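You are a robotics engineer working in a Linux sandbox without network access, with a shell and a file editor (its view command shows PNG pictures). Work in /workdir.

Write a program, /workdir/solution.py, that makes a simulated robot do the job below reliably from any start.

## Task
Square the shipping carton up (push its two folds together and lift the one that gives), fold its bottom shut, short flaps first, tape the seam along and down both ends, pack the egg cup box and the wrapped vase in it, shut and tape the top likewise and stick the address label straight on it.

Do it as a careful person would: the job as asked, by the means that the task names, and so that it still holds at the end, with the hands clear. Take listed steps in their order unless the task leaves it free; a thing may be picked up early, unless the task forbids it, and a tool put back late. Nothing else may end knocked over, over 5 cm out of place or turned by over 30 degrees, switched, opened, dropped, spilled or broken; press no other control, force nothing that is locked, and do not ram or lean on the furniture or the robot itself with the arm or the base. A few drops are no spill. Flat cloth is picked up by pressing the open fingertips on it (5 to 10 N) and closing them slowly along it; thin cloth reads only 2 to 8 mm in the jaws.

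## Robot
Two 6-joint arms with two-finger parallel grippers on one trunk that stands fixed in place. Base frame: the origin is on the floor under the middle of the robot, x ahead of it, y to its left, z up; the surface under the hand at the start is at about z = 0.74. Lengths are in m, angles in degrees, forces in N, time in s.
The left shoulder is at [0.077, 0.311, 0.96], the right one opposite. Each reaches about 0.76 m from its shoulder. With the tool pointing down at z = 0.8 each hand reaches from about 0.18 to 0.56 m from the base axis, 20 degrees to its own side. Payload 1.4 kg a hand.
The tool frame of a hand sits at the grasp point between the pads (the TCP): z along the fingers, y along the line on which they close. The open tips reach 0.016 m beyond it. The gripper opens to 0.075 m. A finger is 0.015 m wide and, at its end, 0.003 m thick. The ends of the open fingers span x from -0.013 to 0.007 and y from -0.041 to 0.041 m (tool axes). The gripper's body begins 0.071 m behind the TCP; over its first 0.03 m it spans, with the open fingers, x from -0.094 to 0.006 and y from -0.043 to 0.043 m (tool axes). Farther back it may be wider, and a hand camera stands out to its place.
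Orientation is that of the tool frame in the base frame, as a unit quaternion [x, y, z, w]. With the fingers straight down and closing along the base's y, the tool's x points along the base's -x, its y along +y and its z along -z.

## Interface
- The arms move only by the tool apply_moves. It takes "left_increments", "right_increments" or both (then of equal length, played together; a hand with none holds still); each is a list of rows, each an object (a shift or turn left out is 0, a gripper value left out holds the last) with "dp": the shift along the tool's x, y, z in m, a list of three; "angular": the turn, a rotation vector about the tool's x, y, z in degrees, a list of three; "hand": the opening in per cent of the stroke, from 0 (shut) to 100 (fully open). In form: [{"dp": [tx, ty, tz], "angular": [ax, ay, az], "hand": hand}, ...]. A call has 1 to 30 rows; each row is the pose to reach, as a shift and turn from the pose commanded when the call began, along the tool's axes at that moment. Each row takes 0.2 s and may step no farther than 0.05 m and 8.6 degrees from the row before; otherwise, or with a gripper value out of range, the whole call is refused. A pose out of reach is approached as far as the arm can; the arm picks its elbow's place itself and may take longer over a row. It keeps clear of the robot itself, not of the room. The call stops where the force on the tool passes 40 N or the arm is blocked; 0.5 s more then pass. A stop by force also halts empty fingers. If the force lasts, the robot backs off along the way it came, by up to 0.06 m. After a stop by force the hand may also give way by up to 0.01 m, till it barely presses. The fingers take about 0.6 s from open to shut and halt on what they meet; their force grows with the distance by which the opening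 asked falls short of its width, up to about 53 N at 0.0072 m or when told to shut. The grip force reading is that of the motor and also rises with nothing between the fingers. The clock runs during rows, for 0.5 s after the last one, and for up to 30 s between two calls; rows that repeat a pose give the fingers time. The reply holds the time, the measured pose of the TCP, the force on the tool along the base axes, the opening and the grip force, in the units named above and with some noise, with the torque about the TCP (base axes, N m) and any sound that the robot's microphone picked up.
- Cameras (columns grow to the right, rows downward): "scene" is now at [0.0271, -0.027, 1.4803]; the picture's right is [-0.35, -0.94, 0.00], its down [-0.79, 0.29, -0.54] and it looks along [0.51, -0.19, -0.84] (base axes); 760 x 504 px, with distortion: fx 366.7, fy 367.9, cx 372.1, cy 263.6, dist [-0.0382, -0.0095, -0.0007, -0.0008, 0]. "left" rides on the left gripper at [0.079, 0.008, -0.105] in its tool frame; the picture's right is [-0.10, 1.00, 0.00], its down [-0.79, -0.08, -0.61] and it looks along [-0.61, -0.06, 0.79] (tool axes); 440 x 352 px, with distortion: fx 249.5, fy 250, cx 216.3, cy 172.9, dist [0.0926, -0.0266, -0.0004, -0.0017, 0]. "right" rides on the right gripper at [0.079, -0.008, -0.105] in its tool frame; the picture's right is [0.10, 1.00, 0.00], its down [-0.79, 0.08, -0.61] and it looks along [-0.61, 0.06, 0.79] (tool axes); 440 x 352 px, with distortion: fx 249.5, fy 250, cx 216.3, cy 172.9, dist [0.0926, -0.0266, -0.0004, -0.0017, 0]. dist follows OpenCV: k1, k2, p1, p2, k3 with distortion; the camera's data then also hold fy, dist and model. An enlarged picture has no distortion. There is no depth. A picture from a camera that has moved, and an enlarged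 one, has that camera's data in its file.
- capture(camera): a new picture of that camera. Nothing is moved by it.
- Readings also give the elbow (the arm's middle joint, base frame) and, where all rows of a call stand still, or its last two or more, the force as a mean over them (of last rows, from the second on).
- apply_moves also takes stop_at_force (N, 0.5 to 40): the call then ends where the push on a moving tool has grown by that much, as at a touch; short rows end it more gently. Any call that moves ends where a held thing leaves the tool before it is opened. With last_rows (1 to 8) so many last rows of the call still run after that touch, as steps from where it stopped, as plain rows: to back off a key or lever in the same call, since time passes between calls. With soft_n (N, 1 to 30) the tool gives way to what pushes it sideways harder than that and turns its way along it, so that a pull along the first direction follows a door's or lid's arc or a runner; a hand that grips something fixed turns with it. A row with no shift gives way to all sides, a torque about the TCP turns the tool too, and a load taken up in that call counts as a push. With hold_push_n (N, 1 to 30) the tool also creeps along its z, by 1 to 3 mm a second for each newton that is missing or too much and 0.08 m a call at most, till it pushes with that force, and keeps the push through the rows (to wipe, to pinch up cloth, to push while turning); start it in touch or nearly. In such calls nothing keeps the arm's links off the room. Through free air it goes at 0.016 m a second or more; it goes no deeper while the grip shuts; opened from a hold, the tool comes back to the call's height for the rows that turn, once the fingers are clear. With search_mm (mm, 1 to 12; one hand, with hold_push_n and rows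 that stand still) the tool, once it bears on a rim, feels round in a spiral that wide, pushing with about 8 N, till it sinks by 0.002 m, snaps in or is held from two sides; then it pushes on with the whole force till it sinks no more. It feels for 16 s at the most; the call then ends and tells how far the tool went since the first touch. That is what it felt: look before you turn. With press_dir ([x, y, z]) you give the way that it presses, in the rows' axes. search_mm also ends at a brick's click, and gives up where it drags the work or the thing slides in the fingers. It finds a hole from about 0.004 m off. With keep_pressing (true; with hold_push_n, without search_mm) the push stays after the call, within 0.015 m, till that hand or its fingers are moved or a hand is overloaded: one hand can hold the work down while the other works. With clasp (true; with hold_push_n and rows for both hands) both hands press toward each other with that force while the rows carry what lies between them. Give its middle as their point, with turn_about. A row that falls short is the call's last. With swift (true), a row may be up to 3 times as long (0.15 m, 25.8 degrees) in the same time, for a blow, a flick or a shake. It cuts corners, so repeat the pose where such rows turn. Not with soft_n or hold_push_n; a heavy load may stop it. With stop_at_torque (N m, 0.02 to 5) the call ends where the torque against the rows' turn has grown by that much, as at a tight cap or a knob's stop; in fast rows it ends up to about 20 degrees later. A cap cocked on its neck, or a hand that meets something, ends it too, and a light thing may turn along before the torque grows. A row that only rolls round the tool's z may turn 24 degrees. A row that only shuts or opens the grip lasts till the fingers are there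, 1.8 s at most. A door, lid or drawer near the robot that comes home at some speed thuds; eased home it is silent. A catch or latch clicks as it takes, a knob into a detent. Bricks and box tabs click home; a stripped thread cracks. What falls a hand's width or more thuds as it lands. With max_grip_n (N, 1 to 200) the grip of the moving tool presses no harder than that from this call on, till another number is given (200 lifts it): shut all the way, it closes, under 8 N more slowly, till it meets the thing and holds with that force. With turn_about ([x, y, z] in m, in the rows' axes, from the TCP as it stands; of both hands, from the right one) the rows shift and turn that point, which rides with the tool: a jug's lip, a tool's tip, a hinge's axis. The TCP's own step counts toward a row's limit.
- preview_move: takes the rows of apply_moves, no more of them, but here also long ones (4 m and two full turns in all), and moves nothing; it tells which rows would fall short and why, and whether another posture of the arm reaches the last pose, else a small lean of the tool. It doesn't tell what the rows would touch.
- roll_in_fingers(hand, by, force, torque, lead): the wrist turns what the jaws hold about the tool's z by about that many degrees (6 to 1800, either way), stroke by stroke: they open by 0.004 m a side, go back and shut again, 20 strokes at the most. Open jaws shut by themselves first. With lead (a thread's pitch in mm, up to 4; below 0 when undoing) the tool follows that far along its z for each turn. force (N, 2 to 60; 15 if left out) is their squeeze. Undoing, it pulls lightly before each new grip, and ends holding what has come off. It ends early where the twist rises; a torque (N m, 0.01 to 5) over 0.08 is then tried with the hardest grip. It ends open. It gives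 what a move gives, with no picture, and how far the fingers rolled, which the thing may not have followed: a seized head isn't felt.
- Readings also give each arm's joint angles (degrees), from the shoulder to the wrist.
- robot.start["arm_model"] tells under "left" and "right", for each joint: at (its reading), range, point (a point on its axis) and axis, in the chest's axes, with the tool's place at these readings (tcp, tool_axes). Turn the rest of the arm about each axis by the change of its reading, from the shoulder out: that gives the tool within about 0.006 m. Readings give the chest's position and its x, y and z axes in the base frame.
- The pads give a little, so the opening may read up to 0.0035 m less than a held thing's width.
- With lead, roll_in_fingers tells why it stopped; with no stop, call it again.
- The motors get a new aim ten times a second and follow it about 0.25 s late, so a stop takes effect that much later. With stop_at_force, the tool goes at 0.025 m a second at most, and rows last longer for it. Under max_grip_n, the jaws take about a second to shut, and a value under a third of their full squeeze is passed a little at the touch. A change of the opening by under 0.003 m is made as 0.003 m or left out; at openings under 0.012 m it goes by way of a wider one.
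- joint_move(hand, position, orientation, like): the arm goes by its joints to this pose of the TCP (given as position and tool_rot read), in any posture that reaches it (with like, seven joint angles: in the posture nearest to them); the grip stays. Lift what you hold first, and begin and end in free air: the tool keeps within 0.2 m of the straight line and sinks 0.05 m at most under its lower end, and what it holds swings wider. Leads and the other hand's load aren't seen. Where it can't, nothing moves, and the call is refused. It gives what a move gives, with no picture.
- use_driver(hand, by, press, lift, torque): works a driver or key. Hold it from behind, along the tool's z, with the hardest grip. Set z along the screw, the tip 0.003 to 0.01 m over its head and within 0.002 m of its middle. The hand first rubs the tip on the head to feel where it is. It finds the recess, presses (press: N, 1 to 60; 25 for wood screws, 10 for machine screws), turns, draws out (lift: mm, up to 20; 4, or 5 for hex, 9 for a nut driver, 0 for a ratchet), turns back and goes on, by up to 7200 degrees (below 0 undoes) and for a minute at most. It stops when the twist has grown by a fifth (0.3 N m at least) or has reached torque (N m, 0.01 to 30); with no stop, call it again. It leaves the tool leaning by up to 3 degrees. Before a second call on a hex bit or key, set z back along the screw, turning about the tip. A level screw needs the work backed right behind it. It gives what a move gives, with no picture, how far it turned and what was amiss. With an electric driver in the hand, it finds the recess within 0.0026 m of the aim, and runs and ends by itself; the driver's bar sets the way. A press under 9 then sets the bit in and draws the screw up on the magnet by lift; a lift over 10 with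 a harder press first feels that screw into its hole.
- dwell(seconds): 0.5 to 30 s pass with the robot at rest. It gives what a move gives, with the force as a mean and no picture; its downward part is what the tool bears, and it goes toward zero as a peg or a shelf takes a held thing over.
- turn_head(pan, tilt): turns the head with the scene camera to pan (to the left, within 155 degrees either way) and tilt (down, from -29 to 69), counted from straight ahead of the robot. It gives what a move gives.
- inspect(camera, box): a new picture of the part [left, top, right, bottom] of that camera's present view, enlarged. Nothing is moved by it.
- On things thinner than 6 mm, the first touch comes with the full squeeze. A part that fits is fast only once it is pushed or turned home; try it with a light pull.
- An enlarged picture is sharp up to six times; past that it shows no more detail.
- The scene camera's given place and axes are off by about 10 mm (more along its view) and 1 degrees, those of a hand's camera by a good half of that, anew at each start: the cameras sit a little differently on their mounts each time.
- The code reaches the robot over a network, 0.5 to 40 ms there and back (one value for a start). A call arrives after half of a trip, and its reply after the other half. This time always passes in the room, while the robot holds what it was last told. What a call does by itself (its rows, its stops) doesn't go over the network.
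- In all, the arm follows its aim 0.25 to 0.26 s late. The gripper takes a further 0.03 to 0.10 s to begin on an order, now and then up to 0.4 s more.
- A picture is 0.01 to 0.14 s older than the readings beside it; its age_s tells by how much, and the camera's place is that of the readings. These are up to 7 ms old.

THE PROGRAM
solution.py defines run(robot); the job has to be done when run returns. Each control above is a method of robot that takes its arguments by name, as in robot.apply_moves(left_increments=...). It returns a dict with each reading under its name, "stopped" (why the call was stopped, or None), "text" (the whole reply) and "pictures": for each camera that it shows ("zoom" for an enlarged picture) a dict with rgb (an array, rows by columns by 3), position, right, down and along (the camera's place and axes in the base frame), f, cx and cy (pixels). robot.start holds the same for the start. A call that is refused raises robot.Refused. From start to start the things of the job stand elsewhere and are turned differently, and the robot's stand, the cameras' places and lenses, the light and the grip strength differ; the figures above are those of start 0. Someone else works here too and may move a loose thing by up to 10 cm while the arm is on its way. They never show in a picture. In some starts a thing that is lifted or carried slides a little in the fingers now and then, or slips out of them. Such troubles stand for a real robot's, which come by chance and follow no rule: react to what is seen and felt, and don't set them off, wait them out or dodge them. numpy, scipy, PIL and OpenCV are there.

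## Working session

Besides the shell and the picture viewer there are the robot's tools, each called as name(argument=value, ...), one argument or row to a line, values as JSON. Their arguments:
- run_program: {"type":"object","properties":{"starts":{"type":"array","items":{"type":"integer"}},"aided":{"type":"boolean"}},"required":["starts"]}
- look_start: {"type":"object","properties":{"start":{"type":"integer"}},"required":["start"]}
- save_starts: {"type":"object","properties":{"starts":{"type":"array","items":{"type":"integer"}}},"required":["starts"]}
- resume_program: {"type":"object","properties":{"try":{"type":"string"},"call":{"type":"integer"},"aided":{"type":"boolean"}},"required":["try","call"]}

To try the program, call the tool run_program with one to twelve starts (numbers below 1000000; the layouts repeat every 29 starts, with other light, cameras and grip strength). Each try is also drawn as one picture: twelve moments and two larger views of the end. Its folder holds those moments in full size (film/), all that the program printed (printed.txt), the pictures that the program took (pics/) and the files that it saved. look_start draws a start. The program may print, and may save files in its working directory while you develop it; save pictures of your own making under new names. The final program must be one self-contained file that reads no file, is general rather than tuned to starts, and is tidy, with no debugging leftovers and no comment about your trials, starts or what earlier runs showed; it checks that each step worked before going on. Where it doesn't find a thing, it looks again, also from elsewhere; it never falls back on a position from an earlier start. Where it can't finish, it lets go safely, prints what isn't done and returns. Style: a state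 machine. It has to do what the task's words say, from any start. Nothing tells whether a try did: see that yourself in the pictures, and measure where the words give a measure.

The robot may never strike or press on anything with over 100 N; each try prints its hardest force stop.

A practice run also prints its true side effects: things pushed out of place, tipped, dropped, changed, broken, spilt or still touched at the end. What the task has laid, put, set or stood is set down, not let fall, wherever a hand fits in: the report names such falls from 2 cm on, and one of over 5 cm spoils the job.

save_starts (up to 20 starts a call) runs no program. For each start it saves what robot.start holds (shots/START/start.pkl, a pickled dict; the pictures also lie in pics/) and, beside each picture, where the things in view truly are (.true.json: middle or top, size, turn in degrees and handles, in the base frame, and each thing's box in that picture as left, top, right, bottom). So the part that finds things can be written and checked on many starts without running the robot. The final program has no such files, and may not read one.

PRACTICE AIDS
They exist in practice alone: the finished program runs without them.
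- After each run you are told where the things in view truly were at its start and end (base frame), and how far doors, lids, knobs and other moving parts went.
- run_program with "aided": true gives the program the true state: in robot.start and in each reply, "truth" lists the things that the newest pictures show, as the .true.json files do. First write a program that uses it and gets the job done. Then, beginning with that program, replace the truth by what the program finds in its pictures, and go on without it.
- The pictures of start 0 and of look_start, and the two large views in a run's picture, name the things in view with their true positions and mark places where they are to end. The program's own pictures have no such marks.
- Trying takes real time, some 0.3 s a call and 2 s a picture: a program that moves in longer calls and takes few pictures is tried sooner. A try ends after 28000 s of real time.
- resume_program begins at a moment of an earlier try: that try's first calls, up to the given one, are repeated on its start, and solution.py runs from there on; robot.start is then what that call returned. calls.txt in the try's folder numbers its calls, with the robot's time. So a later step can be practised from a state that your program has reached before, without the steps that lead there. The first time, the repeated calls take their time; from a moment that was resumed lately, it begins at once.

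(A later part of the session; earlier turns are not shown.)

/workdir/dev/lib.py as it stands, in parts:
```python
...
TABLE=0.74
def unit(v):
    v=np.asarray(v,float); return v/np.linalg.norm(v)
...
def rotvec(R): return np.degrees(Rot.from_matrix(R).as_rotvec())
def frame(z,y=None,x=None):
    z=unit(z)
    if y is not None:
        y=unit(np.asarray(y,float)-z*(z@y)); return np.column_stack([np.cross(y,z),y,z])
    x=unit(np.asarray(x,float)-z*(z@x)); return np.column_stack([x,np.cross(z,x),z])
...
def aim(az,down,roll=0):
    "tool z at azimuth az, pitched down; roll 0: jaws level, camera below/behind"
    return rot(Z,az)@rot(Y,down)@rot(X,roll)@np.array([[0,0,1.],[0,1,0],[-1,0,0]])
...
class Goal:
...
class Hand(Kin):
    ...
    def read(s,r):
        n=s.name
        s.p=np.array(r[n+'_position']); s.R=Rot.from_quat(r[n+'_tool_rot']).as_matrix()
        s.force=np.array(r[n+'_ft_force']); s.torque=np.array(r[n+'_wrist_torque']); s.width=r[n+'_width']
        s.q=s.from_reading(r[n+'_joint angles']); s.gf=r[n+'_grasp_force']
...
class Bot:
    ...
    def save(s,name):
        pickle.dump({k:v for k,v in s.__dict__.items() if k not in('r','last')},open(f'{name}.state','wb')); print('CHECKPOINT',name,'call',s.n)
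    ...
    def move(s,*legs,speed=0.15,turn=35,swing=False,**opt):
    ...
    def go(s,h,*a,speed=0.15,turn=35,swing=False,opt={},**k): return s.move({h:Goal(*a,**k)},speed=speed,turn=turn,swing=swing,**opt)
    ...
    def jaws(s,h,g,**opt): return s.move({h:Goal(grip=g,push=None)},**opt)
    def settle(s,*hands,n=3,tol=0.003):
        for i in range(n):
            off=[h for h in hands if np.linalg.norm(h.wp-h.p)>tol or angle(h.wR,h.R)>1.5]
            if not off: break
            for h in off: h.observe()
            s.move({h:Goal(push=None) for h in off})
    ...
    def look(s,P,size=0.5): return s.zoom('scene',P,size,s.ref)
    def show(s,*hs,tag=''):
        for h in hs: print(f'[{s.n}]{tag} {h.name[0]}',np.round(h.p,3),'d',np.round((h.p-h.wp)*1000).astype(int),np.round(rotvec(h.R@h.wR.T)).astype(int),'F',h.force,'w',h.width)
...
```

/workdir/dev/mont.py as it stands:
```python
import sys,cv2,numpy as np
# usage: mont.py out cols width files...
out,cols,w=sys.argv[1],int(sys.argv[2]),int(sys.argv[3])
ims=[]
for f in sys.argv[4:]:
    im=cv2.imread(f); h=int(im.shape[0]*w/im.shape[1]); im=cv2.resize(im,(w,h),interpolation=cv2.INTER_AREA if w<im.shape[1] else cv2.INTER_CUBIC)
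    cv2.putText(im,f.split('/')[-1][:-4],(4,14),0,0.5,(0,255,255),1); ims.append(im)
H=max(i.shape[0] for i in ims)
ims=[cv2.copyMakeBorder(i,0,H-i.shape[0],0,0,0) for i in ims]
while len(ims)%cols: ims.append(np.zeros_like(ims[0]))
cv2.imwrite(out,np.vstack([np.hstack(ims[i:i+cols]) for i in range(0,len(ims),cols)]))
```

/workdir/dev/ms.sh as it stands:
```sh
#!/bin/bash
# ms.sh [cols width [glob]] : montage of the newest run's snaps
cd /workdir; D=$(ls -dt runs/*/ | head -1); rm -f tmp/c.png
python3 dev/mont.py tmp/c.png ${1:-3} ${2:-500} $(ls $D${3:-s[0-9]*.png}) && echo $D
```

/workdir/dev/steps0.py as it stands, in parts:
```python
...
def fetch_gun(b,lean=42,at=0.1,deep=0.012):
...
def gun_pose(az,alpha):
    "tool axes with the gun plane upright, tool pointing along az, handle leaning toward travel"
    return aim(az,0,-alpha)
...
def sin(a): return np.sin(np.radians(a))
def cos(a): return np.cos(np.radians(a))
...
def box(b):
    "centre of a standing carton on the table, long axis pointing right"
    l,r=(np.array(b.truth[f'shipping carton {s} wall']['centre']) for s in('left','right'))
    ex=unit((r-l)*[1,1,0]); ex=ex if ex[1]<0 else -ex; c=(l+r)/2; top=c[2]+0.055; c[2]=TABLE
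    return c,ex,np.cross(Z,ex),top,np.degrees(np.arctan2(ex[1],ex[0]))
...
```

resume_program(
  try="042_start0",
  call=173,
  aided=true,
)

```text
start 0: the program ran to its end; ended at 385 s after 30 calls; force stops 0; side effects: none; picture: runs/051_start0/film.png
truly, at the start (base frame, m): shipping carton middle [0.418, -0.008, 0.742], turned -100.0 degrees; egg cup box middle [0.435, 0.176, 0.763], turned -57.0 degrees; shipping carton inside top [0.372, 0.001, 0.813], turned -100.0 degrees; wrapped vase middle [0.605, 0.137, 0.762], turned 7.0 degrees; address label middle [0.317, -0.351, 0.815], turned -76.0 degrees; shipping carton back bottom flap middle [0.305, -0.129, 0.751], turned to 0.0 degrees (shut 90.0, open 0.0); shipping carton back wall middle [0.393, -0.146, 0.751], turned to 178.0 degrees (shut 90.0, open 0.0); shipping carton front bottom flap middle [0.331, 0.008, 0.742], turned to 0.0 degrees (shut 90.0, open 0.0); shipping carton left bottom flap middle [0.34, 0.037, 0.748], turned to 0.0 degrees (shut 90.0, open 0.0); shipping carton back top flap middle [0.48, -0.162, 0.751], turned to 0.0 degrees (shut 90.0, open 0.0); label feeder middle [0.342, -0.344, 0.777], turned -76.0 degrees; shipping carton left wall middle [0.424, 0.022, 0.748], turned to 2.0 degrees (shut 90.0, open 0.0); shipping carton front top flap middle [0.506, -0.024, 0.742], turned to 0.0 degrees (shut 90.0, open 0.0); shipping carton left top flap middle [0.507, 0.006, 0.748], turned to 0.0 degrees (shut 90.0, open 0.0); red tape gun middle [0.593, -0.413, 0.769], turned 114.0 degrees
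truly, at the end (base frame, m): shipping carton middle [0.344, 0.013, 0.864], turned -85.0 degrees; egg cup box middle [0.322, 0.5, 0.763], turned -35.0 degrees; shipping carton inside top [0.415, 0.019, 0.911], turned -85.0 degrees; wrapped vase middle [0.516, 0.472, 0.762], turned 25.0 degrees; address label middle [0.317, -0.351, 0.815], turned -76.0 degrees; shipping carton left bottom flap middle [0.408, 0.082, 0.911], turned to 93.6 degrees (shut 90.0, open 0.0); shipping carton back bottom flap middle [0.459, 0.017, 0.939], turned to 53.1 degrees (shut 90.0, open 0.0); shipping carton left wall middle [0.407, 0.117, 0.864], turned to 87.2 degrees (shut 90.0, open 0.0); shipping carton right bottom flap middle [0.423, -0.05, 0.911], turned to 93.5 degrees (shut 90.0, open 0.0); shipping carton front bottom flap middle [0.372, 0.015, 0.939], turned to 53.0 degrees (shut 90.0, open 0.0); shipping carton right wall middle [0.425, -0.085, 0.864], turned to 87.2 degrees (shut 90.0, open 0.0); shipping carton back wall middle [0.487, 0.019, 0.864], turned to 92.8 degrees (shut 90.0, open 0.0); shipping carton left top flap middle [0.407, 0.117, 0.779], turned to -0.0 degrees (shut 90.0, open 0.0); shipping carton right top flap middle [0.425, -0.085, 0.779], turned to -0.0 degrees (shut 90.0, open 0.0); shipping carton front top flap middle [0.344, 0.013, 0.775], turned to -0.2 degrees (shut 90.0, open 0.0); label feeder middle [0.342, -0.344, 0.777], turned -76.0 degrees
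truly, parts that move: shipping carton back bottom flap turns from 90 (shut) to 0 (open) degrees: 0 at the start, -1.4 to 90.4 on the way, 53.1 at the end; shipping carton back wall turns from 90 (shut) to 0 (open) degrees: 178 at the start, 92.8 to 178 on the way, 92.8 at the end; shipping carton front bottom flap turns from 90 (shut) to 0 (open) degrees: 0 at the start, -1.5 to 90.4 on the way, 53 at the end; shipping carton left bottom flap turns from 90 (shut) to 0 (open) degrees: 0 at the start, 0 to 95.5 on the way, 93.6 at the end; shipping carton back top flap turns from 90 (shut) to 0 (open) degrees: 0 at the start, -1.4 to 3.5 on the way, 1.8 at the end; shipping carton left wall turns from 90 (shut) to 0 (open) degrees: 2 at the start, 2 to 87.2 on the way, 87.2 at the end; shipping carton front top flap turns from 90 (shut) to 0 (open) degrees: 0 at the start, -1.1 to 3.8 on the way, -0.2 at the end; shipping carton left top flap turns from 90 (shut) to 0 (open) degrees: 0 at the start, 0 to 0 on the way, -0 at the end
l back B=9 front B=8 left B=94 left wall=87 right B=94 [0.413  0.0155 0.74  ] -85 tilt 90 [0.072 0.048] [-0.061  0.049] [-2.7  0.2  0. ] [ 2.4 -1.3 -0.5]
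l back B=17 front B=14 left B=94 left wall=87 right B=94 [0.413  0.0155 0.74  ] -85 tilt 90 [0.061 0.046] [-0.053  0.047] [-3.8  0.1 -1.3] [ 4.3 -0.9 -2.6]
l back B=24 front B=25 left B=94 left wall=87 right B=94 [0.4145 0.0155 0.74  ] -85 tilt 90 [0.053 0.043] [-0.043  0.043] [-4.8  0.7 -2.3] [ 4.7  0.3 -4.4]
l back B=29 front B=45 left B=94 left wall=87 right B=94 [0.412  0.0155 0.74  ] -85 tilt 90 [0.048 0.04 ] [-0.027  0.032] [-5.5 -0.9 -4.5] [ 3.   0.1 -4.1]
l back B=61 front B=58 left B=94 left wall=87 right B=94 [0.411  0.0155 0.74  ] -85 tilt 90 [0.03  0.023] [-0.02   0.022] [-4.3 -0.7 -4. ] [ 2.4  0.9 -5.1]
l back B=81 front B=63 left B=94 left wall=87 right B=94 [0.4175 0.0165 0.74  ] -85 tilt 90 [0.005 0.011] [-0.026  0.013] [-1.   0.7 -4.2] [ 2.  -1.6 -4.7]
l back B=87 front B=75 left B=94 left wall=87 right B=94 [0.4175 0.0165 0.74  ] -85 tilt 90 [0.02  0.002] [-0.023  0.003] [-0.3  0.4 -4.4] [ 0.7 -1.9 -5.5]
l back B=90 front B=87 left B=94 left wall=87 right B=94 [0.4175 0.0165 0.74  ] -85 tilt 90 [ 0.016 -0.002] [-0.022 -0.006] [ 0.6  0.3 -6.2] [-0.7 -2.7 -5.5]
lfree back B=53 front B=53 left B=93 left wall=87 right B=93 [0.416 0.016 0.74 ] -85 tilt 90 [0.047 0.086] [-0.043  0.104] [-0.5  1.3  1.7] [ 0.4 -0.3 -1.7]
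CHECKPOINT longs call 203
```

```bash
cd /workdir
python3 dev/mont.py tmp/c.png 2 900 runs/005_start0/pics/00[456]_zoom.png runs/005_start0/pics/018_right.png; ls runs/02[4-7]_start0/*.png
```

```text
runs/024_start0/film.png
runs/024_start0/s031_held.png
runs/024_start0/s035_pre.png
runs/024_start0/s039_press.png
runs/024_start0/s041_roll.png
runs/024_start0/s043_roll.png
runs/024_start0/s045_roll.png
runs/024_start0/s047_up.png
runs/025_start0/film.png
runs/025_start0/s040_press.png
runs/025_start0/s043_roll.png
runs/025_start0/s047_up.png
runs/025_start0/s052_press.png
runs/025_start0/s055_roll.png
runs/025_start0/s059_up.png
runs/025_start0/s064_press.png
runs/025_start0/s067_roll.png
runs/025_start0/s071_up.png
runs/025_start0/s073_end.png
runs/026_start0/film.png
runs/026_start0/s041_roll.png
runs/026_start0/s045_up.png
runs/026_start0/s057_roll.png
runs/026_start0/s061_up.png
runs/026_start0/s063_end.png
runs/027_start0/film.png
runs/027_start0/s040_p.png
runs/027_start0/s043_roll.png
runs/027_start0/s046_up.png
runs/027_start0/s051_p.png
runs/027_start0/s053_roll.png
runs/027_start0/s056_up.png
runs/027_start0/s058_end.png
```

View /workdir/tmp/c.png

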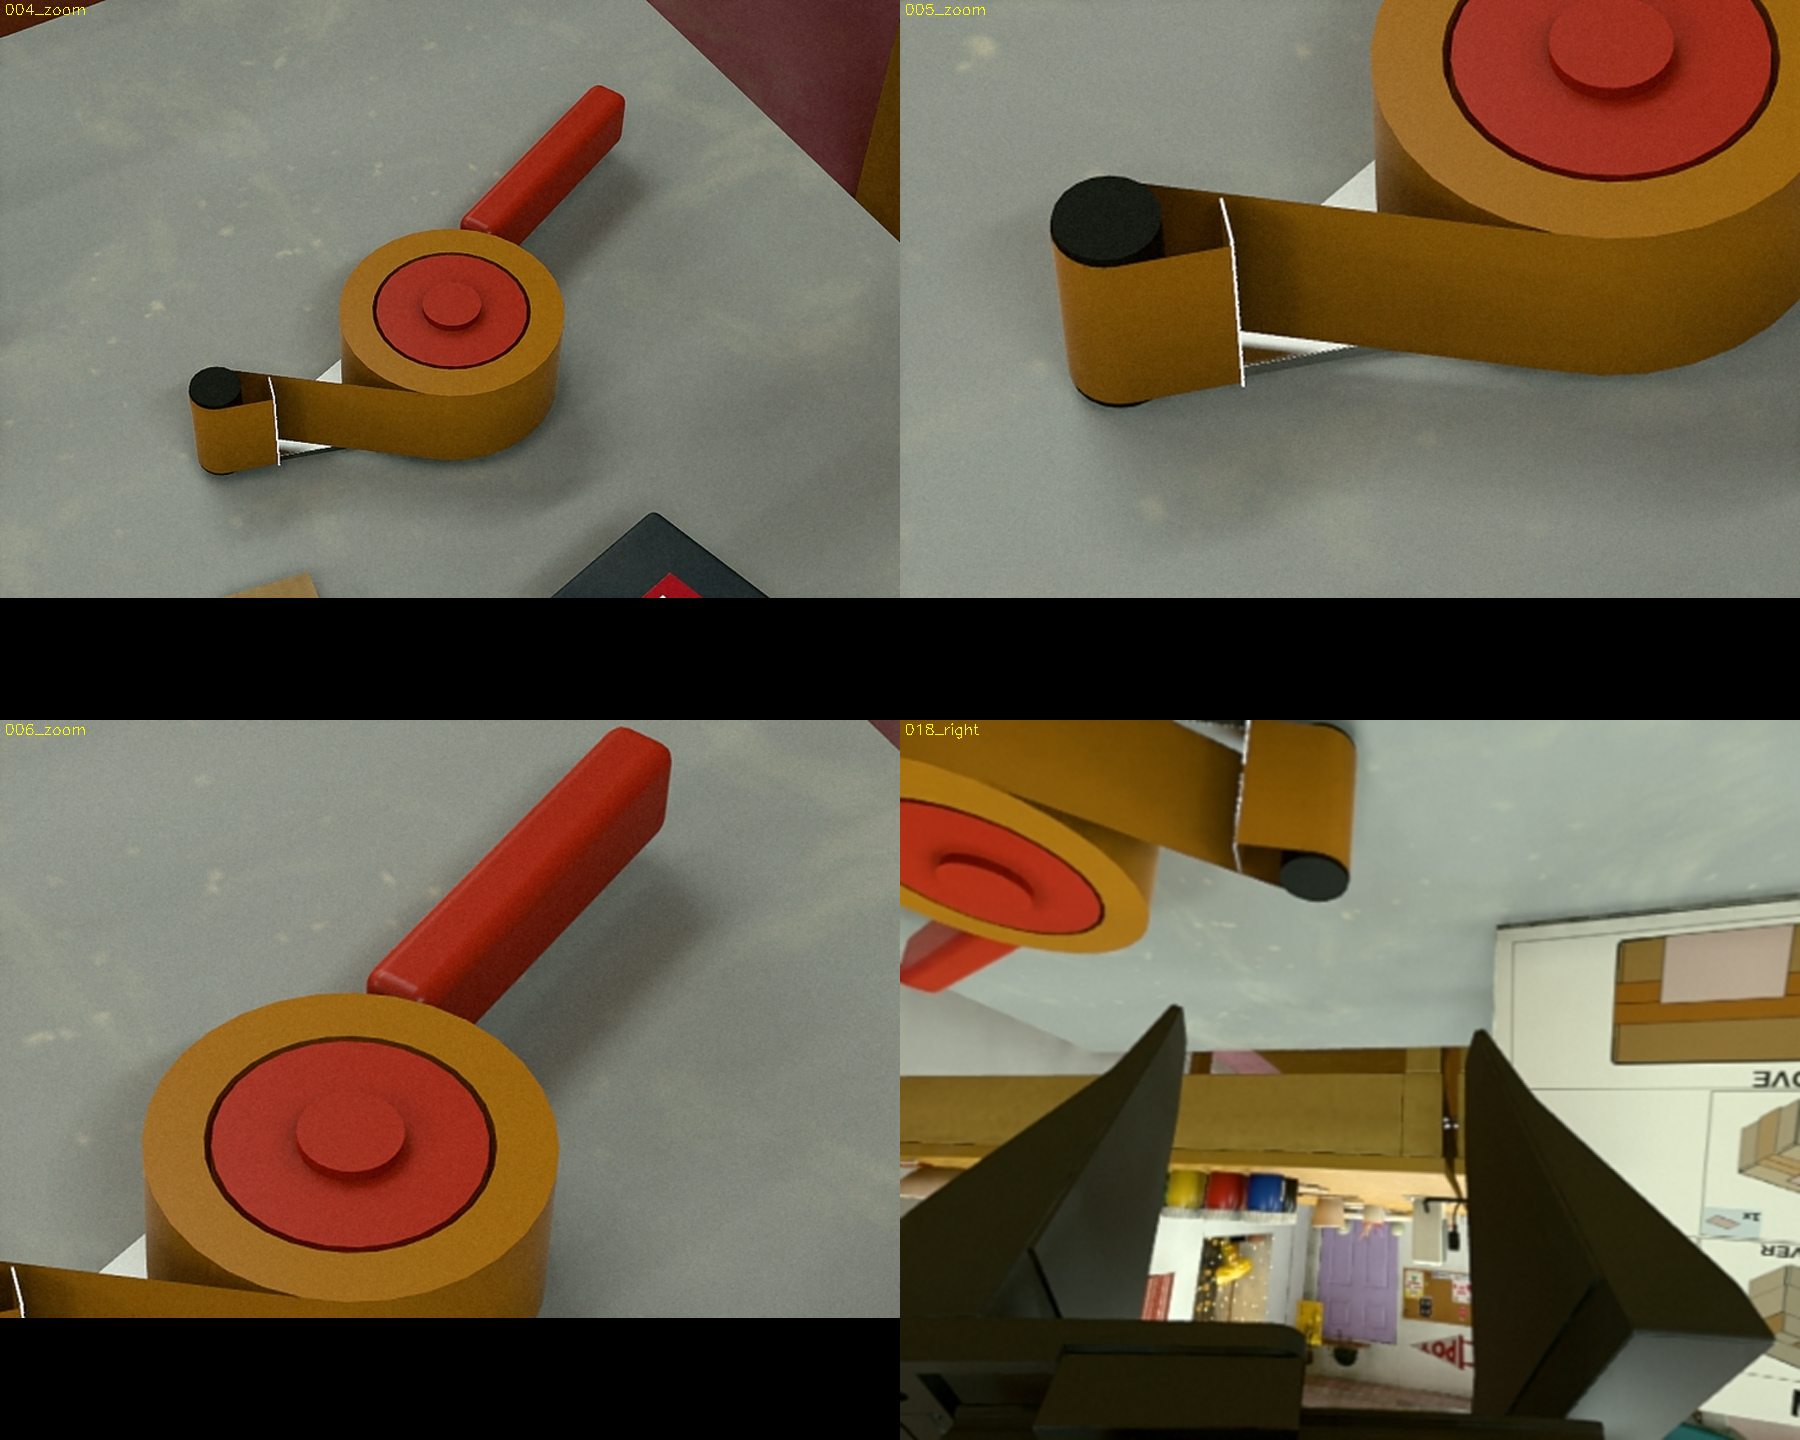

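```bash
cd /workdir; cat >> dev/steps0.py <<'E'
def roller_in_hand(b):
    R=b.R; t=b.truth['red tape gun']; c=R.R.T@(np.array(t['centre'])-R.p); h=R.R.T@(np.array(t['handles'][0])-R.p)
    u=unit((h-c)*[1,0,1]); return c-0.141*u+0.052*Y,u,c,h
def hold_seam(b,at,f=14,first=True):
    L=b.L; c,ex,ey,top,yaw=b.mem['box']; p=c+at*ex; p[2]=top+0.004; M=aim(yaw,50)
    if first:
        b.go(L,p+0.07*Z-0.03*ex,M,60,at=TIP); b.go(L,p+0.04*Z,at=TIP); b.settle(L)
    b.go(L,p+0.02*Z,at=TIP,speed=0.05); b.go(L,p,at=TIP,push=-f*Z,speed=0.04)
E
cat > dev/exp.py <<'E'
from lib import *
from steps0 import *
def run(robot):
    b=Bot(robot,'/workdir/runs/051_start0/longs.state'); L,R=b.L,b.R
    c,ex,ey,top,yaw=b.mem['box']=box(b)
    b.look([0.6,-0.4,0.76],0.6); R.bias*=0
    fetch_gun(b)
    rl=b.mem['roller']; P=c+0.17*ex; P[2]=top+0.02
    b.go(R,P+0.03*Z,gun_pose(yaw+90,0),at=rl,swing=True,turn=25); b.settle(R)
    b.jaws(R,0); b.snap('gun',R.p-0.1*Z,0.7); b.show(R); print(roller_in_hand(b),R.bias)
    hold_seam(b,-0.03); b.snap('hold',c+0.2*Z,0.7); b.hsnap('hold','left'); b.show(L); print(b.angles(),box(b)[0]); b.save('gun')
E
python3 dev/dry.py 2>&1 | grep  '^line\|dry\|Err'
```

```text
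line 29 right margin 6 [ 0.6195 -0.4663  0.9589] [-29.  61.  31.  57.  36.  47.]
dry ok
```

resume_program(
  try="051_start0",
  call=203,
  aided=true,
)

```text
start 0: the program ran to its end; ended at 412 s after 20 calls; force stops 0; side effects: pot carton back bottom is still touched; pot carton front bottom is still touched; parcel gun is still touched; picture: runs/052_start0/film.png
truly, at the start (base frame, m): shipping carton middle [0.418, -0.008, 0.742], turned -100.0 degrees; egg cup box middle [0.435, 0.176, 0.763], turned -57.0 degrees; shipping carton inside top [0.372, 0.001, 0.813], turned -100.0 degrees; wrapped vase middle [0.605, 0.137, 0.762], turned 7.0 degrees; address label middle [0.317, -0.351, 0.815], turned -76.0 degrees; shipping carton back bottom flap middle [0.305, -0.129, 0.751], turned to 0.0 degrees (shut 90.0, open 0.0); shipping carton back wall middle [0.393, -0.146, 0.751], turned to 178.0 degrees (shut 90.0, open 0.0); shipping carton front bottom flap middle [0.331, 0.008, 0.742], turned to 0.0 degrees (shut 90.0, open 0.0); shipping carton left bottom flap middle [0.34, 0.037, 0.748], turned to 0.0 degrees (shut 90.0, open 0.0); shipping carton back top flap middle [0.48, -0.162, 0.751], turned to 0.0 degrees (shut 90.0, open 0.0); label feeder middle [0.342, -0.344, 0.777], turned -76.0 degrees; shipping carton left wall middle [0.424, 0.022, 0.748], turned to 2.0 degrees (shut 90.0, open 0.0); shipping carton front top flap middle [0.506, -0.024, 0.742], turned to 0.0 degrees (shut 90.0, open 0.0); shipping carton left top flap middle [0.507, 0.006, 0.748], turned to 0.0 degrees (shut 90.0, open 0.0); red tape gun middle [0.593, -0.413, 0.769], turned 114.0 degrees
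truly, at the end (base frame, m): shipping carton middle [0.344, 0.011, 0.864], turned -85.0 degrees; egg cup box middle [0.322, 0.5, 0.763], turned -35.0 degrees; shipping carton inside top [0.416, 0.018, 0.911], turned -85.0 degrees; wrapped vase middle [0.516, 0.472, 0.762], turned 25.0 degrees; address label middle [0.317, -0.351, 0.815], turned -76.0 degrees; shipping carton left bottom flap middle [0.409, 0.08, 0.913], turned to 90.9 degrees (shut 90.0, open 0.0); shipping carton front bottom flap middle [0.38, 0.015, 0.917], turned to 90.4 degrees (shut 90.0, open 0.0); shipping carton back bottom flap middle [0.452, 0.015, 0.918], turned to 88.8 degrees (shut 90.0, open 0.0); red tape gun middle [0.454, -0.203, 1.129], turned 2.0 degrees; shipping carton left wall middle [0.407, 0.116, 0.864], turned to 87.4 degrees (shut 90.0, open 0.0); shipping carton right bottom flap middle [0.423, -0.051, 0.913], turned to 90.3 degrees (shut 90.0, open 0.0); shipping carton back wall middle [0.488, 0.018, 0.864], turned to 92.6 degrees (shut 90.0, open 0.0); shipping carton right wall middle [0.425, -0.087, 0.864], turned to 87.4 degrees (shut 90.0, open 0.0); shipping carton left top flap middle [0.407, 0.116, 0.779], turned to -0.0 degrees (shut 90.0, open 0.0); shipping carton front top flap middle [0.345, 0.011, 0.775], turned to 0.7 degrees (shut 90.0, open 0.0); shipping carton right top flap middle [0.425, -0.087, 0.779], turned to -0.0 degrees (shut 90.0, open 0.0)
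truly, parts that move: shipping carton back bottom flap turns from 90 (shut) to 0 (open) degrees: 0 at the start, -1.4 to 90.4 on the way, 88.8 at the end; shipping carton back wall turns from 90 (shut) to 0 (open) degrees: 178 at the start, 92.6 to 178 on the way, 92.6 at the end; shipping carton front bottom flap turns from 90 (shut) to 0 (open) degrees: 0 at the start, -1.5 to 90.4 on the way, 90.4 at the end; shipping carton left bottom flap turns from 90 (shut) to 0 (open) degrees: 0 at the start, 0 to 95.5 on the way, 90.9 at the end; shipping carton back top flap turns from 90 (shut) to 0 (open) degrees: 0 at the start, -1.4 to 3.5 on the way, 0.9 at the end; shipping carton left wall turns from 90 (shut) to 0 (open) degrees: 2 at the start, 2 to 87.4 on the way, 87.4 at the end; shipping carton front top flap turns from 90 (shut) to 0 (open) degrees: 0 at the start, -1.1 to 3.8 on the way, 0.7 at the end; shipping carton left top flap turns from 90 (shut) to 0 (open) degrees: 0 at the start, 0 to 0 on the way, -0 at the end
[207] r [ 0.64  -0.462  0.768] d [-3  1  8] [ 2  0 -1] F [-8.6  1.6  4.8] w 0.0522
[208] r [ 0.644 -0.461  0.766] d [2 2 6] [ 1 -1  0] F [-5.5  1.8  4.8] w 0.0391
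STOP stopped in row 9 (right hand): the held thing left the tool; the commanded pose is now the measured one
[209] r [ 0.624 -0.462  0.852] d [0 0 0] [0 0 0] F [-0.1 -0.6 -4.3] w 0.0218
[215] r [ 0.446 -0.186  1.177] d [0 1 2] [0 0 1] F [ 1.7  2.1 -3. ] w 0.0218
(array([0.1844, 0.0341, 0.0414]), array([-0.9703,  0.    , -0.2418]), array([ 0.0476, -0.0179,  0.0073]), array([-0.0435,  0.0018, -0.0154])) [ 0.0712 -0.3328  0.1649 -2.0101  0.3332 -0.9842]
[223] l [0.412 0.058 0.929] d [ 0  1 -6] [1 0 0] F [ 0.   0.4 15.4] w 0.0447
back B=88 front B=90 left B=90 left wall=87 right B=90 [0.416  0.0145 0.74  ]
CHECKPOINT gun call 223
```

```bash
cd /workdir; dev/ms.sh 3 560
```

```text
runs/052_start0/
```

View /workdir/tmp/c.png

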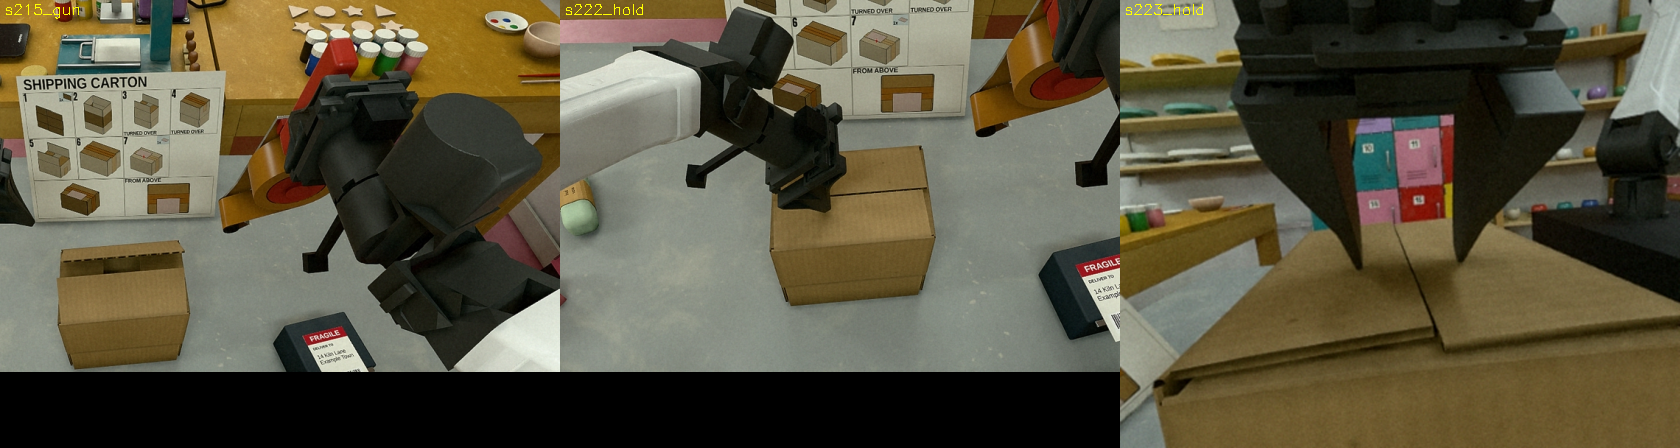

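```bash
cd /workdir; cat >> dev/steps0.py <<'E'
def taper(b):
    "goal maker: roller centre at (s along ex, z over the top), lean, push (toward travel, down)"
    c,ex,ey,top,yaw=b.mem['box']; rl,u=b.mem['roller'],b.mem['u']; G=frame(np.cross(-u,Y),y=Y)
    def at(s,z,alpha=0,ft=0,fd=0,side=0):
        p=c+s*ex+side*ey; p[2]=top+0.001+z
        return Goal(p,gun_pose(yaw+90,alpha)@G.T,push=-ft*ex-fd*Z,at=rl)
    def where():
        d=b.R.at(rl)-c; return np.round([d@ex,d[2]+TABLE-top,d@ey],3),np.round(rotvec(b.R.R@b.R.wR.T))
    return at,where
E
cat > dev/exp.py <<'E'
from lib import *
from steps0 import *
def run(robot):
    b=Bot(robot,'/workdir/runs/052_start0/gun.state'); L,R=b.L,b.R
    c,ex,ey,top,yaw=b.mem['box']
    b.mem['roller'],b.mem['u']=np.array([0.1844,0.0341,0.0414]),np.array([-0.9703,0,-0.2418])
    at,where=taper(b)
    def rep(t): b.snap(t,c+0.17*Z+0.06*ex,0.45); print(t,*where(),R.force,R.pushing().round(1),b.angles(),box(b)[0],roller_in_hand(b)[0]); b.hsnap(t,'left')
    b.move({R:at(0.15,0.02)}); b.move({R:at(0.135,-0.045)},speed=0.06); b.settle(R); rep('pre')
    b.move({R:at(0.116,-0.045)},{R:at(0.116,-0.045,0,5)},speed=0.03); rep('wall')
    b.move({R:at(0.116,-0.005,0,5)},speed=0.03); rep('up')
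    b.move(*[{R:at(0.1035+0.0125*cos(a),0.0125*sin(a),0,5*cos(a),7*sin(a))} for a in(20,45,70,90)],{R:at(0.08,0.0125,0,0,7)},speed=0.03); rep('edge')
    b.move({R:at(0.015,0.0125,0,0,7)},speed=0.03); rep('half'); b.save('half')
E
python3 dev/dry.py 2>&1 | grep  '^line\|dry\|Err'
```

```text
dry ok
```

resume_program(
  try="052_start0",
  call=223,
  aided=true,
)

```text
start 0: the program ran to its end; ended at 425 s after 17 calls; force stops 0; side effects: pot carton back bottom is still touched; pot carton front bottom is still touched; parcel gun is still touched; picture: runs/053_start0/film.png
truly, at the start (base frame, m): shipping carton middle [0.418, -0.008, 0.742], turned -100.0 degrees; egg cup box middle [0.435, 0.176, 0.763], turned -57.0 degrees; shipping carton inside top [0.372, 0.001, 0.813], turned -100.0 degrees; wrapped vase middle [0.605, 0.137, 0.762], turned 7.0 degrees; address label middle [0.317, -0.351, 0.815], turned -76.0 degrees; shipping carton back bottom flap middle [0.305, -0.129, 0.751], turned to 0.0 degrees (shut 90.0, open 0.0); shipping carton back wall middle [0.393, -0.146, 0.751], turned to 178.0 degrees (shut 90.0, open 0.0); shipping carton front bottom flap middle [0.331, 0.008, 0.742], turned to 0.0 degrees (shut 90.0, open 0.0); shipping carton left bottom flap middle [0.34, 0.037, 0.748], turned to 0.0 degrees (shut 90.0, open 0.0); shipping carton back top flap middle [0.48, -0.162, 0.751], turned to 0.0 degrees (shut 90.0, open 0.0); label feeder middle [0.342, -0.344, 0.777], turned -76.0 degrees; shipping carton left wall middle [0.424, 0.022, 0.748], turned to 2.0 degrees (shut 90.0, open 0.0); shipping carton front top flap middle [0.506, -0.024, 0.742], turned to 0.0 degrees (shut 90.0, open 0.0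); shipping carton left top flap middle [0.507, 0.006, 0.748], turned to 0.0 degrees (shut 90.0, open 0.0); red tape gun middle [0.593, -0.413, 0.769], turned 114.0 degrees
truly, at the end (base frame, m): shipping carton middle [0.344, 0.011, 0.864], turned -85.0 degrees; egg cup box middle [0.322, 0.5, 0.763], turned -35.0 degrees; shipping carton inside top [0.416, 0.018, 0.911], turned -85.0 degrees; wrapped vase middle [0.516, 0.472, 0.762], turned 25.0 degrees; address label middle [0.317, -0.351, 0.815], turned -76.0 degrees; shipping carton left bottom flap middle [0.409, 0.08, 0.913], turned to 90.8 degrees (shut 90.0, open 0.0); shipping carton front bottom flap middle [0.38, 0.015, 0.917], turned to 90.4 degrees (shut 90.0, open 0.0); shipping carton back bottom flap middle [0.452, 0.015, 0.918], turned to 88.8 degrees (shut 90.0, open 0.0); red tape gun middle [0.402, -0.108, 1.014], turned -116.0 degrees; shipping carton left wall middle [0.407, 0.116, 0.864], turned to 87.4 degrees (shut 90.0, open 0.0); shipping carton right bottom flap middle [0.423, -0.051, 0.913], turned to 90.3 degrees (shut 90.0, open 0.0); shipping carton back wall middle [0.488, 0.018, 0.864], turned to 92.6 degrees (shut 90.0, open 0.0); shipping carton right wall middle [0.425, -0.087, 0.864], turned to 87.4 degrees (shut 90.0, open 0.0); shipping carton left top flap middle [0.407, 0.116, 0.779], turned to -0.0 degrees (shut 90.0, open 0.0); shipping carton front top flap middle [0.345, 0.011, 0.775], turned to 0.7 degrees (shut 90.0, open 0.0); shipping carton right top flap middle [0.425, -0.087, 0.779], turned to -0.0 degrees (shut 90.0, open 0.0)
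truly, parts that move: shipping carton back bottom flap turns from 90 (shut) to 0 (open) degrees: 0 at the start, 0 to 88.8 on the way, 88.8 at the end; shipping carton back wall turns from 90 (shut) to 0 (open) degrees: 178 at the start, 92.6 to 178 on the way, 92.6 at the end; shipping carton front bottom flap turns from 90 (shut) to 0 (open) degrees: 0 at the start, 0 to 90.4 on the way, 90.4 at the end; shipping carton left bottom flap turns from 90 (shut) to 0 (open) degrees: 0 at the start, 0 to 93.6 on the way, 90.8 at the end; shipping carton back top flap turns from 90 (shut) to 0 (open) degrees: 0 at the start, 0 to 0 on the way, 0 at the end; shipping carton left wall turns from 90 (shut) to 0 (open) degrees: 2 at the start, 2 to 87.4 on the way, 87.4 at the end; shipping carton front top flap turns from 90 (shut) to 0 (open) degrees: 0 at the start, -0.2 to 0.7 on the way, 0.7 at the end; shipping carton left top flap turns from 90 (shut) to 0 (open) degrees: 0 at the start, 0 to 0 on the way, -0 at the end
pre [ 0.133 -0.042  0.003] [ 0. -0.  0.] [ 0.4  0.8 -2.5] [-0.9 -0.8  1.7] back B=88 front B=90 left B=90 left wall=87 right B=90 [0.416  0.0145 0.74  ] [0.1875 0.0353 0.043 ]
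wall [ 0.111 -0.047 -0.002] [1. 0. 0.] [-1.9 -6.2 -4.7] [1.6 6.4 2.2] back B=88 front B=90 left B=90 left wall=87 right B=90 [0.416  0.0145 0.74  ] [0.1878 0.0325 0.0424]
up [ 0.112 -0.006  0.   ] [ 1. -0.  0.] [ 0.4 -4.  -6. ] [1.1 6.3 2.1] back B=88 front B=90 left B=90 left wall=87 right B=90 [0.416  0.0145 0.74  ] [0.188  0.0332 0.0432]
edge [ 0.114 -0.042 -0.044] [-8.  9.  1.] [-0.8 -2.7 -6.3] [-1.   0.3  1.8] back B=88 front B=90 left B=90 left wall=87 right B=90 [0.416  0.0145 0.74  ] [0.1911 0.0364 0.042 ]
half [ 0.111 -0.047 -0.048] [-18.   9.  -3.] [-0.9 -7.3 -4.7] [0.6 6.6 1.9] back B=88 front B=90 left B=90 left wall=87 right B=90 [0.416  0.0145 0.74  ] [0.1915 0.0334 0.0416]
CHECKPOINT half call 240
```

```bash
cd /workdir; dev/ms.sh 4 460
```

```text
runs/053_start0/
```

View /workdir/tmp/c.png

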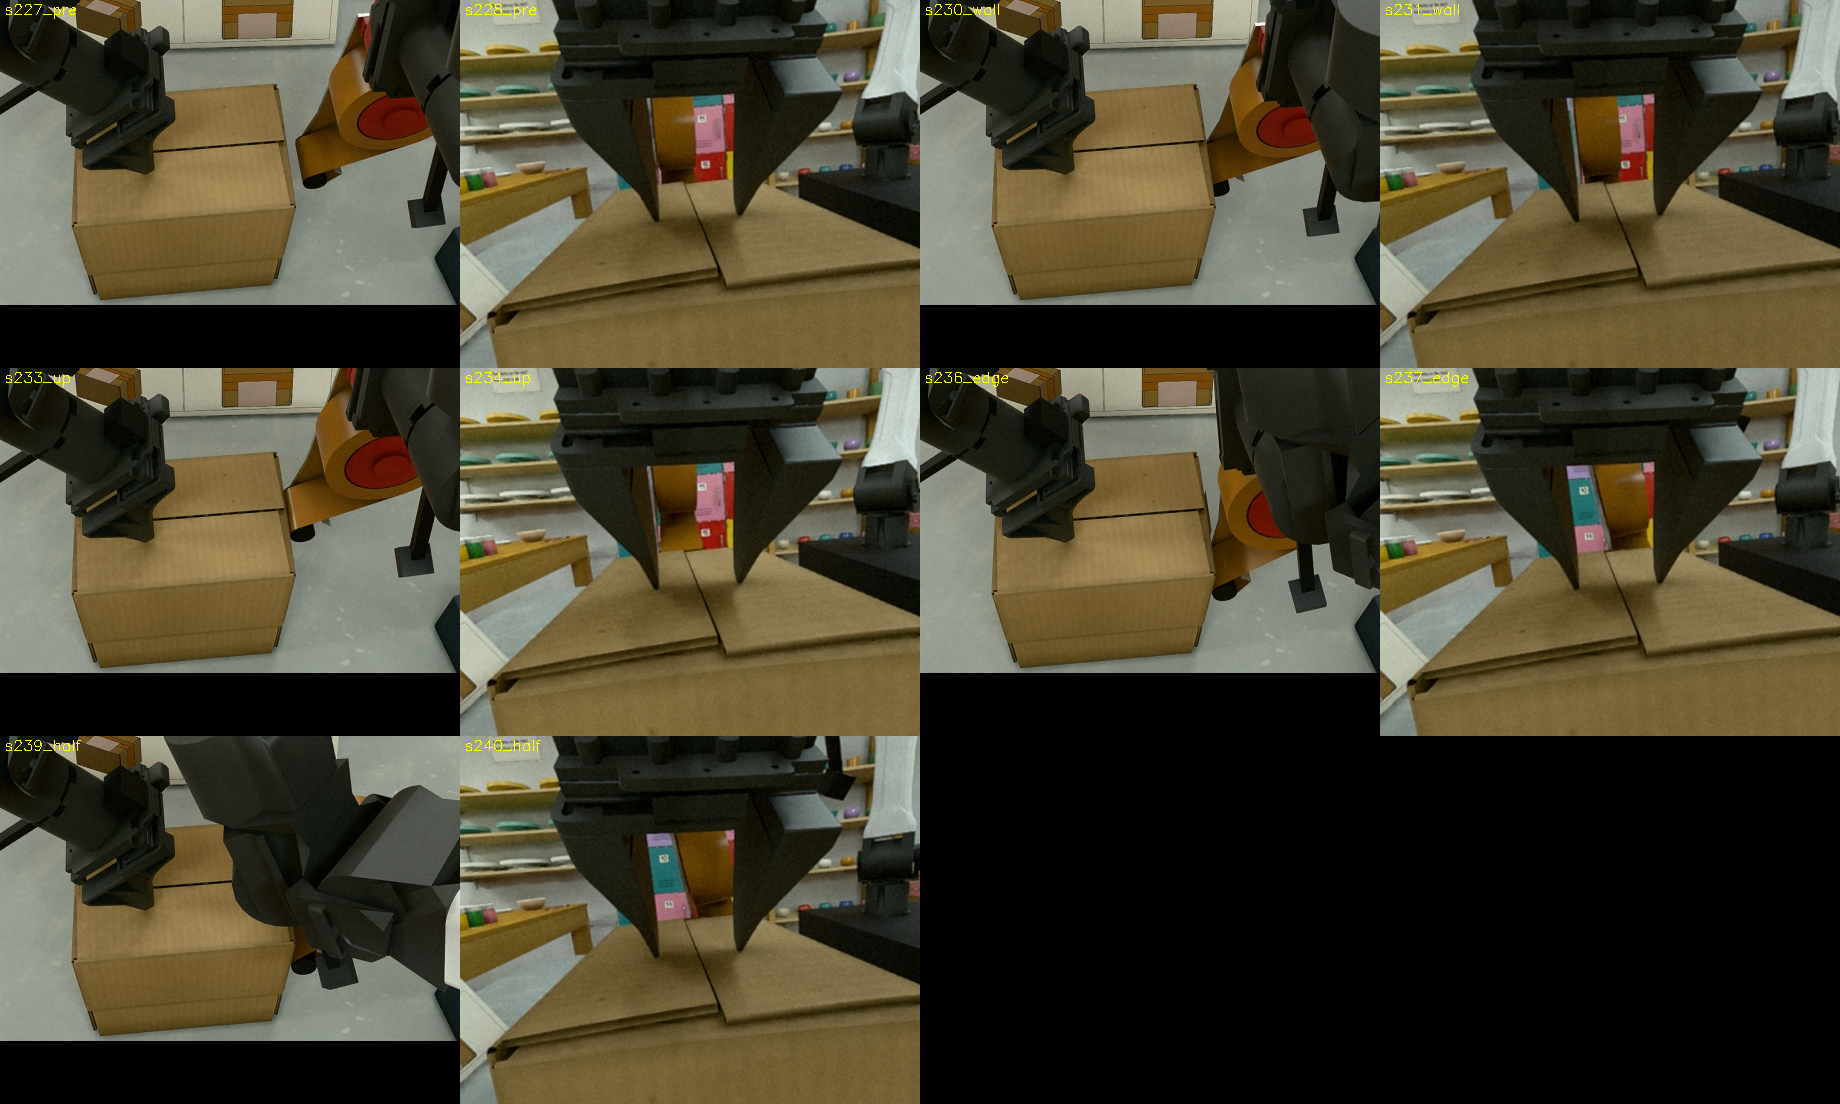

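```bash
cd /workdir; python3 - <<'E'
s=open('/workdir/dev/exp.py').read()
i=s.index("    b.move(*[{R:at(0.1035")
s=s[:i]+'''    b.move({R:at(0.114,0.006,0,3.5)},{R:at(0.108,0.014,0,2)},{R:at(0.092,0.015,0,0.5)},speed=0.03); rep('over')
    b.move({R:at(0.088,0.0125,0,0,7)},speed=0.03); rep('edge')
    b.move({R:at(0.015,0.0125,0,0,7)},speed=0.03); rep('half'); b.save('half')
'''
s=s.replace("; rep('pre')","").replace("; rep('wall')","")
open('/workdir/dev/exp.py','w').write(s)
E
python3 dev/dry.py 2>&1 | grep  '^line\|dry\|Err'
```

```text
dry ok
```

resume_program(
  try="052_start0",
  call=223,
  aided=true,
)

```text
start 0: the program ran to its end; ended at 426 s after 15 calls; force stops 0; side effects: pot carton front bottom is still touched; parcel gun is still touched; picture: runs/054_start0/film.png
truly, at the start (base frame, m): shipping carton middle [0.418, -0.008, 0.742], turned -100.0 degrees; egg cup box middle [0.435, 0.176, 0.763], turned -57.0 degrees; shipping carton inside top [0.372, 0.001, 0.813], turned -100.0 degrees; wrapped vase middle [0.605, 0.137, 0.762], turned 7.0 degrees; address label middle [0.317, -0.351, 0.815], turned -76.0 degrees; shipping carton back bottom flap middle [0.305, -0.129, 0.751], turned to 0.0 degrees (shut 90.0, open 0.0); shipping carton back wall middle [0.393, -0.146, 0.751], turned to 178.0 degrees (shut 90.0, open 0.0); shipping carton front bottom flap middle [0.331, 0.008, 0.742], turned to 0.0 degrees (shut 90.0, open 0.0); shipping carton left bottom flap middle [0.34, 0.037, 0.748], turned to 0.0 degrees (shut 90.0, open 0.0); shipping carton back top flap middle [0.48, -0.162, 0.751], turned to 0.0 degrees (shut 90.0, open 0.0); label feeder middle [0.342, -0.344, 0.777], turned -76.0 degrees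; shipping carton left wall middle [0.424, 0.022, 0.748], turned to 2.0 degrees (shut 90.0, open 0.0); shipping carton front top flap middle [0.506, -0.024, 0.742], turned to 0.0 degrees (shut 90.0, open 0.0); shipping carton left top flap middle [0.507, 0.006, 0.748], turned to 0.0 degrees (shut 90.0, open 0.0); red tape gun middle [0.593, -0.413, 0.769], turned 114.0 degrees
truly, at the end (base frame, m): shipping carton middle [0.344, 0.011, 0.864], turned -85.0 degrees; egg cup box middle [0.322, 0.5, 0.763], turned -35.0 degrees; shipping carton inside top [0.416, 0.018, 0.911], turned -85.0 degrees; wrapped vase middle [0.516, 0.472, 0.762], turned 25.0 degrees; address label middle [0.317, -0.351, 0.815], turned -76.0 degrees; shipping carton left bottom flap middle [0.409, 0.08, 0.913], turned to 90.8 degrees (shut 90.0, open 0.0); shipping carton front bottom flap middle [0.38, 0.015, 0.917], turned to 90.4 degrees (shut 90.0, open 0.0); shipping carton back bottom flap middle [0.452, 0.015, 0.917], turned to 89.9 degrees (shut 90.0, open 0.0); red tape gun middle [0.424, -0.047, 1.071], turned 44.0 degrees; shipping carton left wall middle [0.407, 0.116, 0.864], turned to 87.4 degrees (shut 90.0, open 0.0); shipping carton right bottom flap middle [0.423, -0.051, 0.913], turned to 90.3 degrees (shut 90.0, open 0.0); shipping carton back wall middle [0.488, 0.018, 0.864], turned to 92.6 degrees (shut 90.0, open 0.0); shipping carton right wall middle [0.425, -0.087, 0.864], turned to 87.4 degrees (shut 90.0, open 0.0); shipping carton left top flap middle [0.407, 0.116, 0.779], turned to -0.0 degrees (shut 90.0, open 0.0); shipping carton front top flap middle [0.345, 0.011, 0.775], turned to 0.7 degrees (shut 90.0, open 0.0); shipping carton right top flap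 middle [0.425, -0.087, 0.779], turned to -0.0 degrees (shut 90.0, open 0.0)
truly, parts that move: shipping carton back bottom flap turns from 90 (shut) to 0 (open) degrees: 0 at the start, 0 to 89.9 on the way, 89.9 at the end; shipping carton back wall turns from 90 (shut) to 0 (open) degrees: 178 at the start, 92.6 to 178 on the way, 92.6 at the end; shipping carton front bottom flap turns from 90 (shut) to 0 (open) degrees: 0 at the start, 0 to 90.4 on the way, 90.4 at the end; shipping carton left bottom flap turns from 90 (shut) to 0 (open) degrees: 0 at the start, 0 to 90.9 on the way, 90.8 at the end; shipping carton back top flap turns from 90 (shut) to 0 (open) degrees: 0 at the start, 0 to 0 on the way, 0 at the end; shipping carton left wall turns from 90 (shut) to 0 (open) degrees: 2 at the start, 2 to 87.4 on the way, 87.4 at the end; shipping carton front top flap turns from 90 (shut) to 0 (open) degrees: 0 at the start, 0 to 0.7 on the way, 0.7 at the end; shipping carton left top flap turns from 90 (shut) to 0 (open) degrees: 0 at the start, 0 to 0 on the way, -0 at the end
up [ 0.111 -0.009 -0.001] [1. 0. 1.] [ 0.  -3.3 -6.7] [-0.1  6.1  2.5] back B=88 front B=90 left B=90 left wall=87 right B=90 [0.416  0.0145 0.74  ] [0.1873 0.0336 0.0451]
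over [0.078 0.018 0.003] [ 2. -1.  1.] [-1.4 -1.4 -5.1] [-1.3 -0.9  0.9] back B=88 front B=90 left B=90 left wall=87 right B=90 [0.416  0.0145 0.74  ] [0.1877 0.0376 0.0432]
edge [0.082 0.014 0.003] [ 1. -1.  0.] [-1.8 -1.7  3.5] [-1.3 -1.  -6.1] back B=89 front B=90 left B=90 left wall=87 right B=90 [0.416  0.0145 0.74  ] [0.187  0.0377 0.0412]
half [0.016 0.015 0.006] [ 0. -1. -0.] [-0.8 -2.4  2.8] [-1.9 -0.4 -6.1] back B=89 front B=90 left B=90 left wall=87 right B=90 [0.416  0.0145 0.74  ] [0.1889 0.0387 0.0416]
CHECKPOINT half call 238
```

```bash
cd /workdir; dev/ms.sh 4 460
```

```text
runs/054_start0/
```

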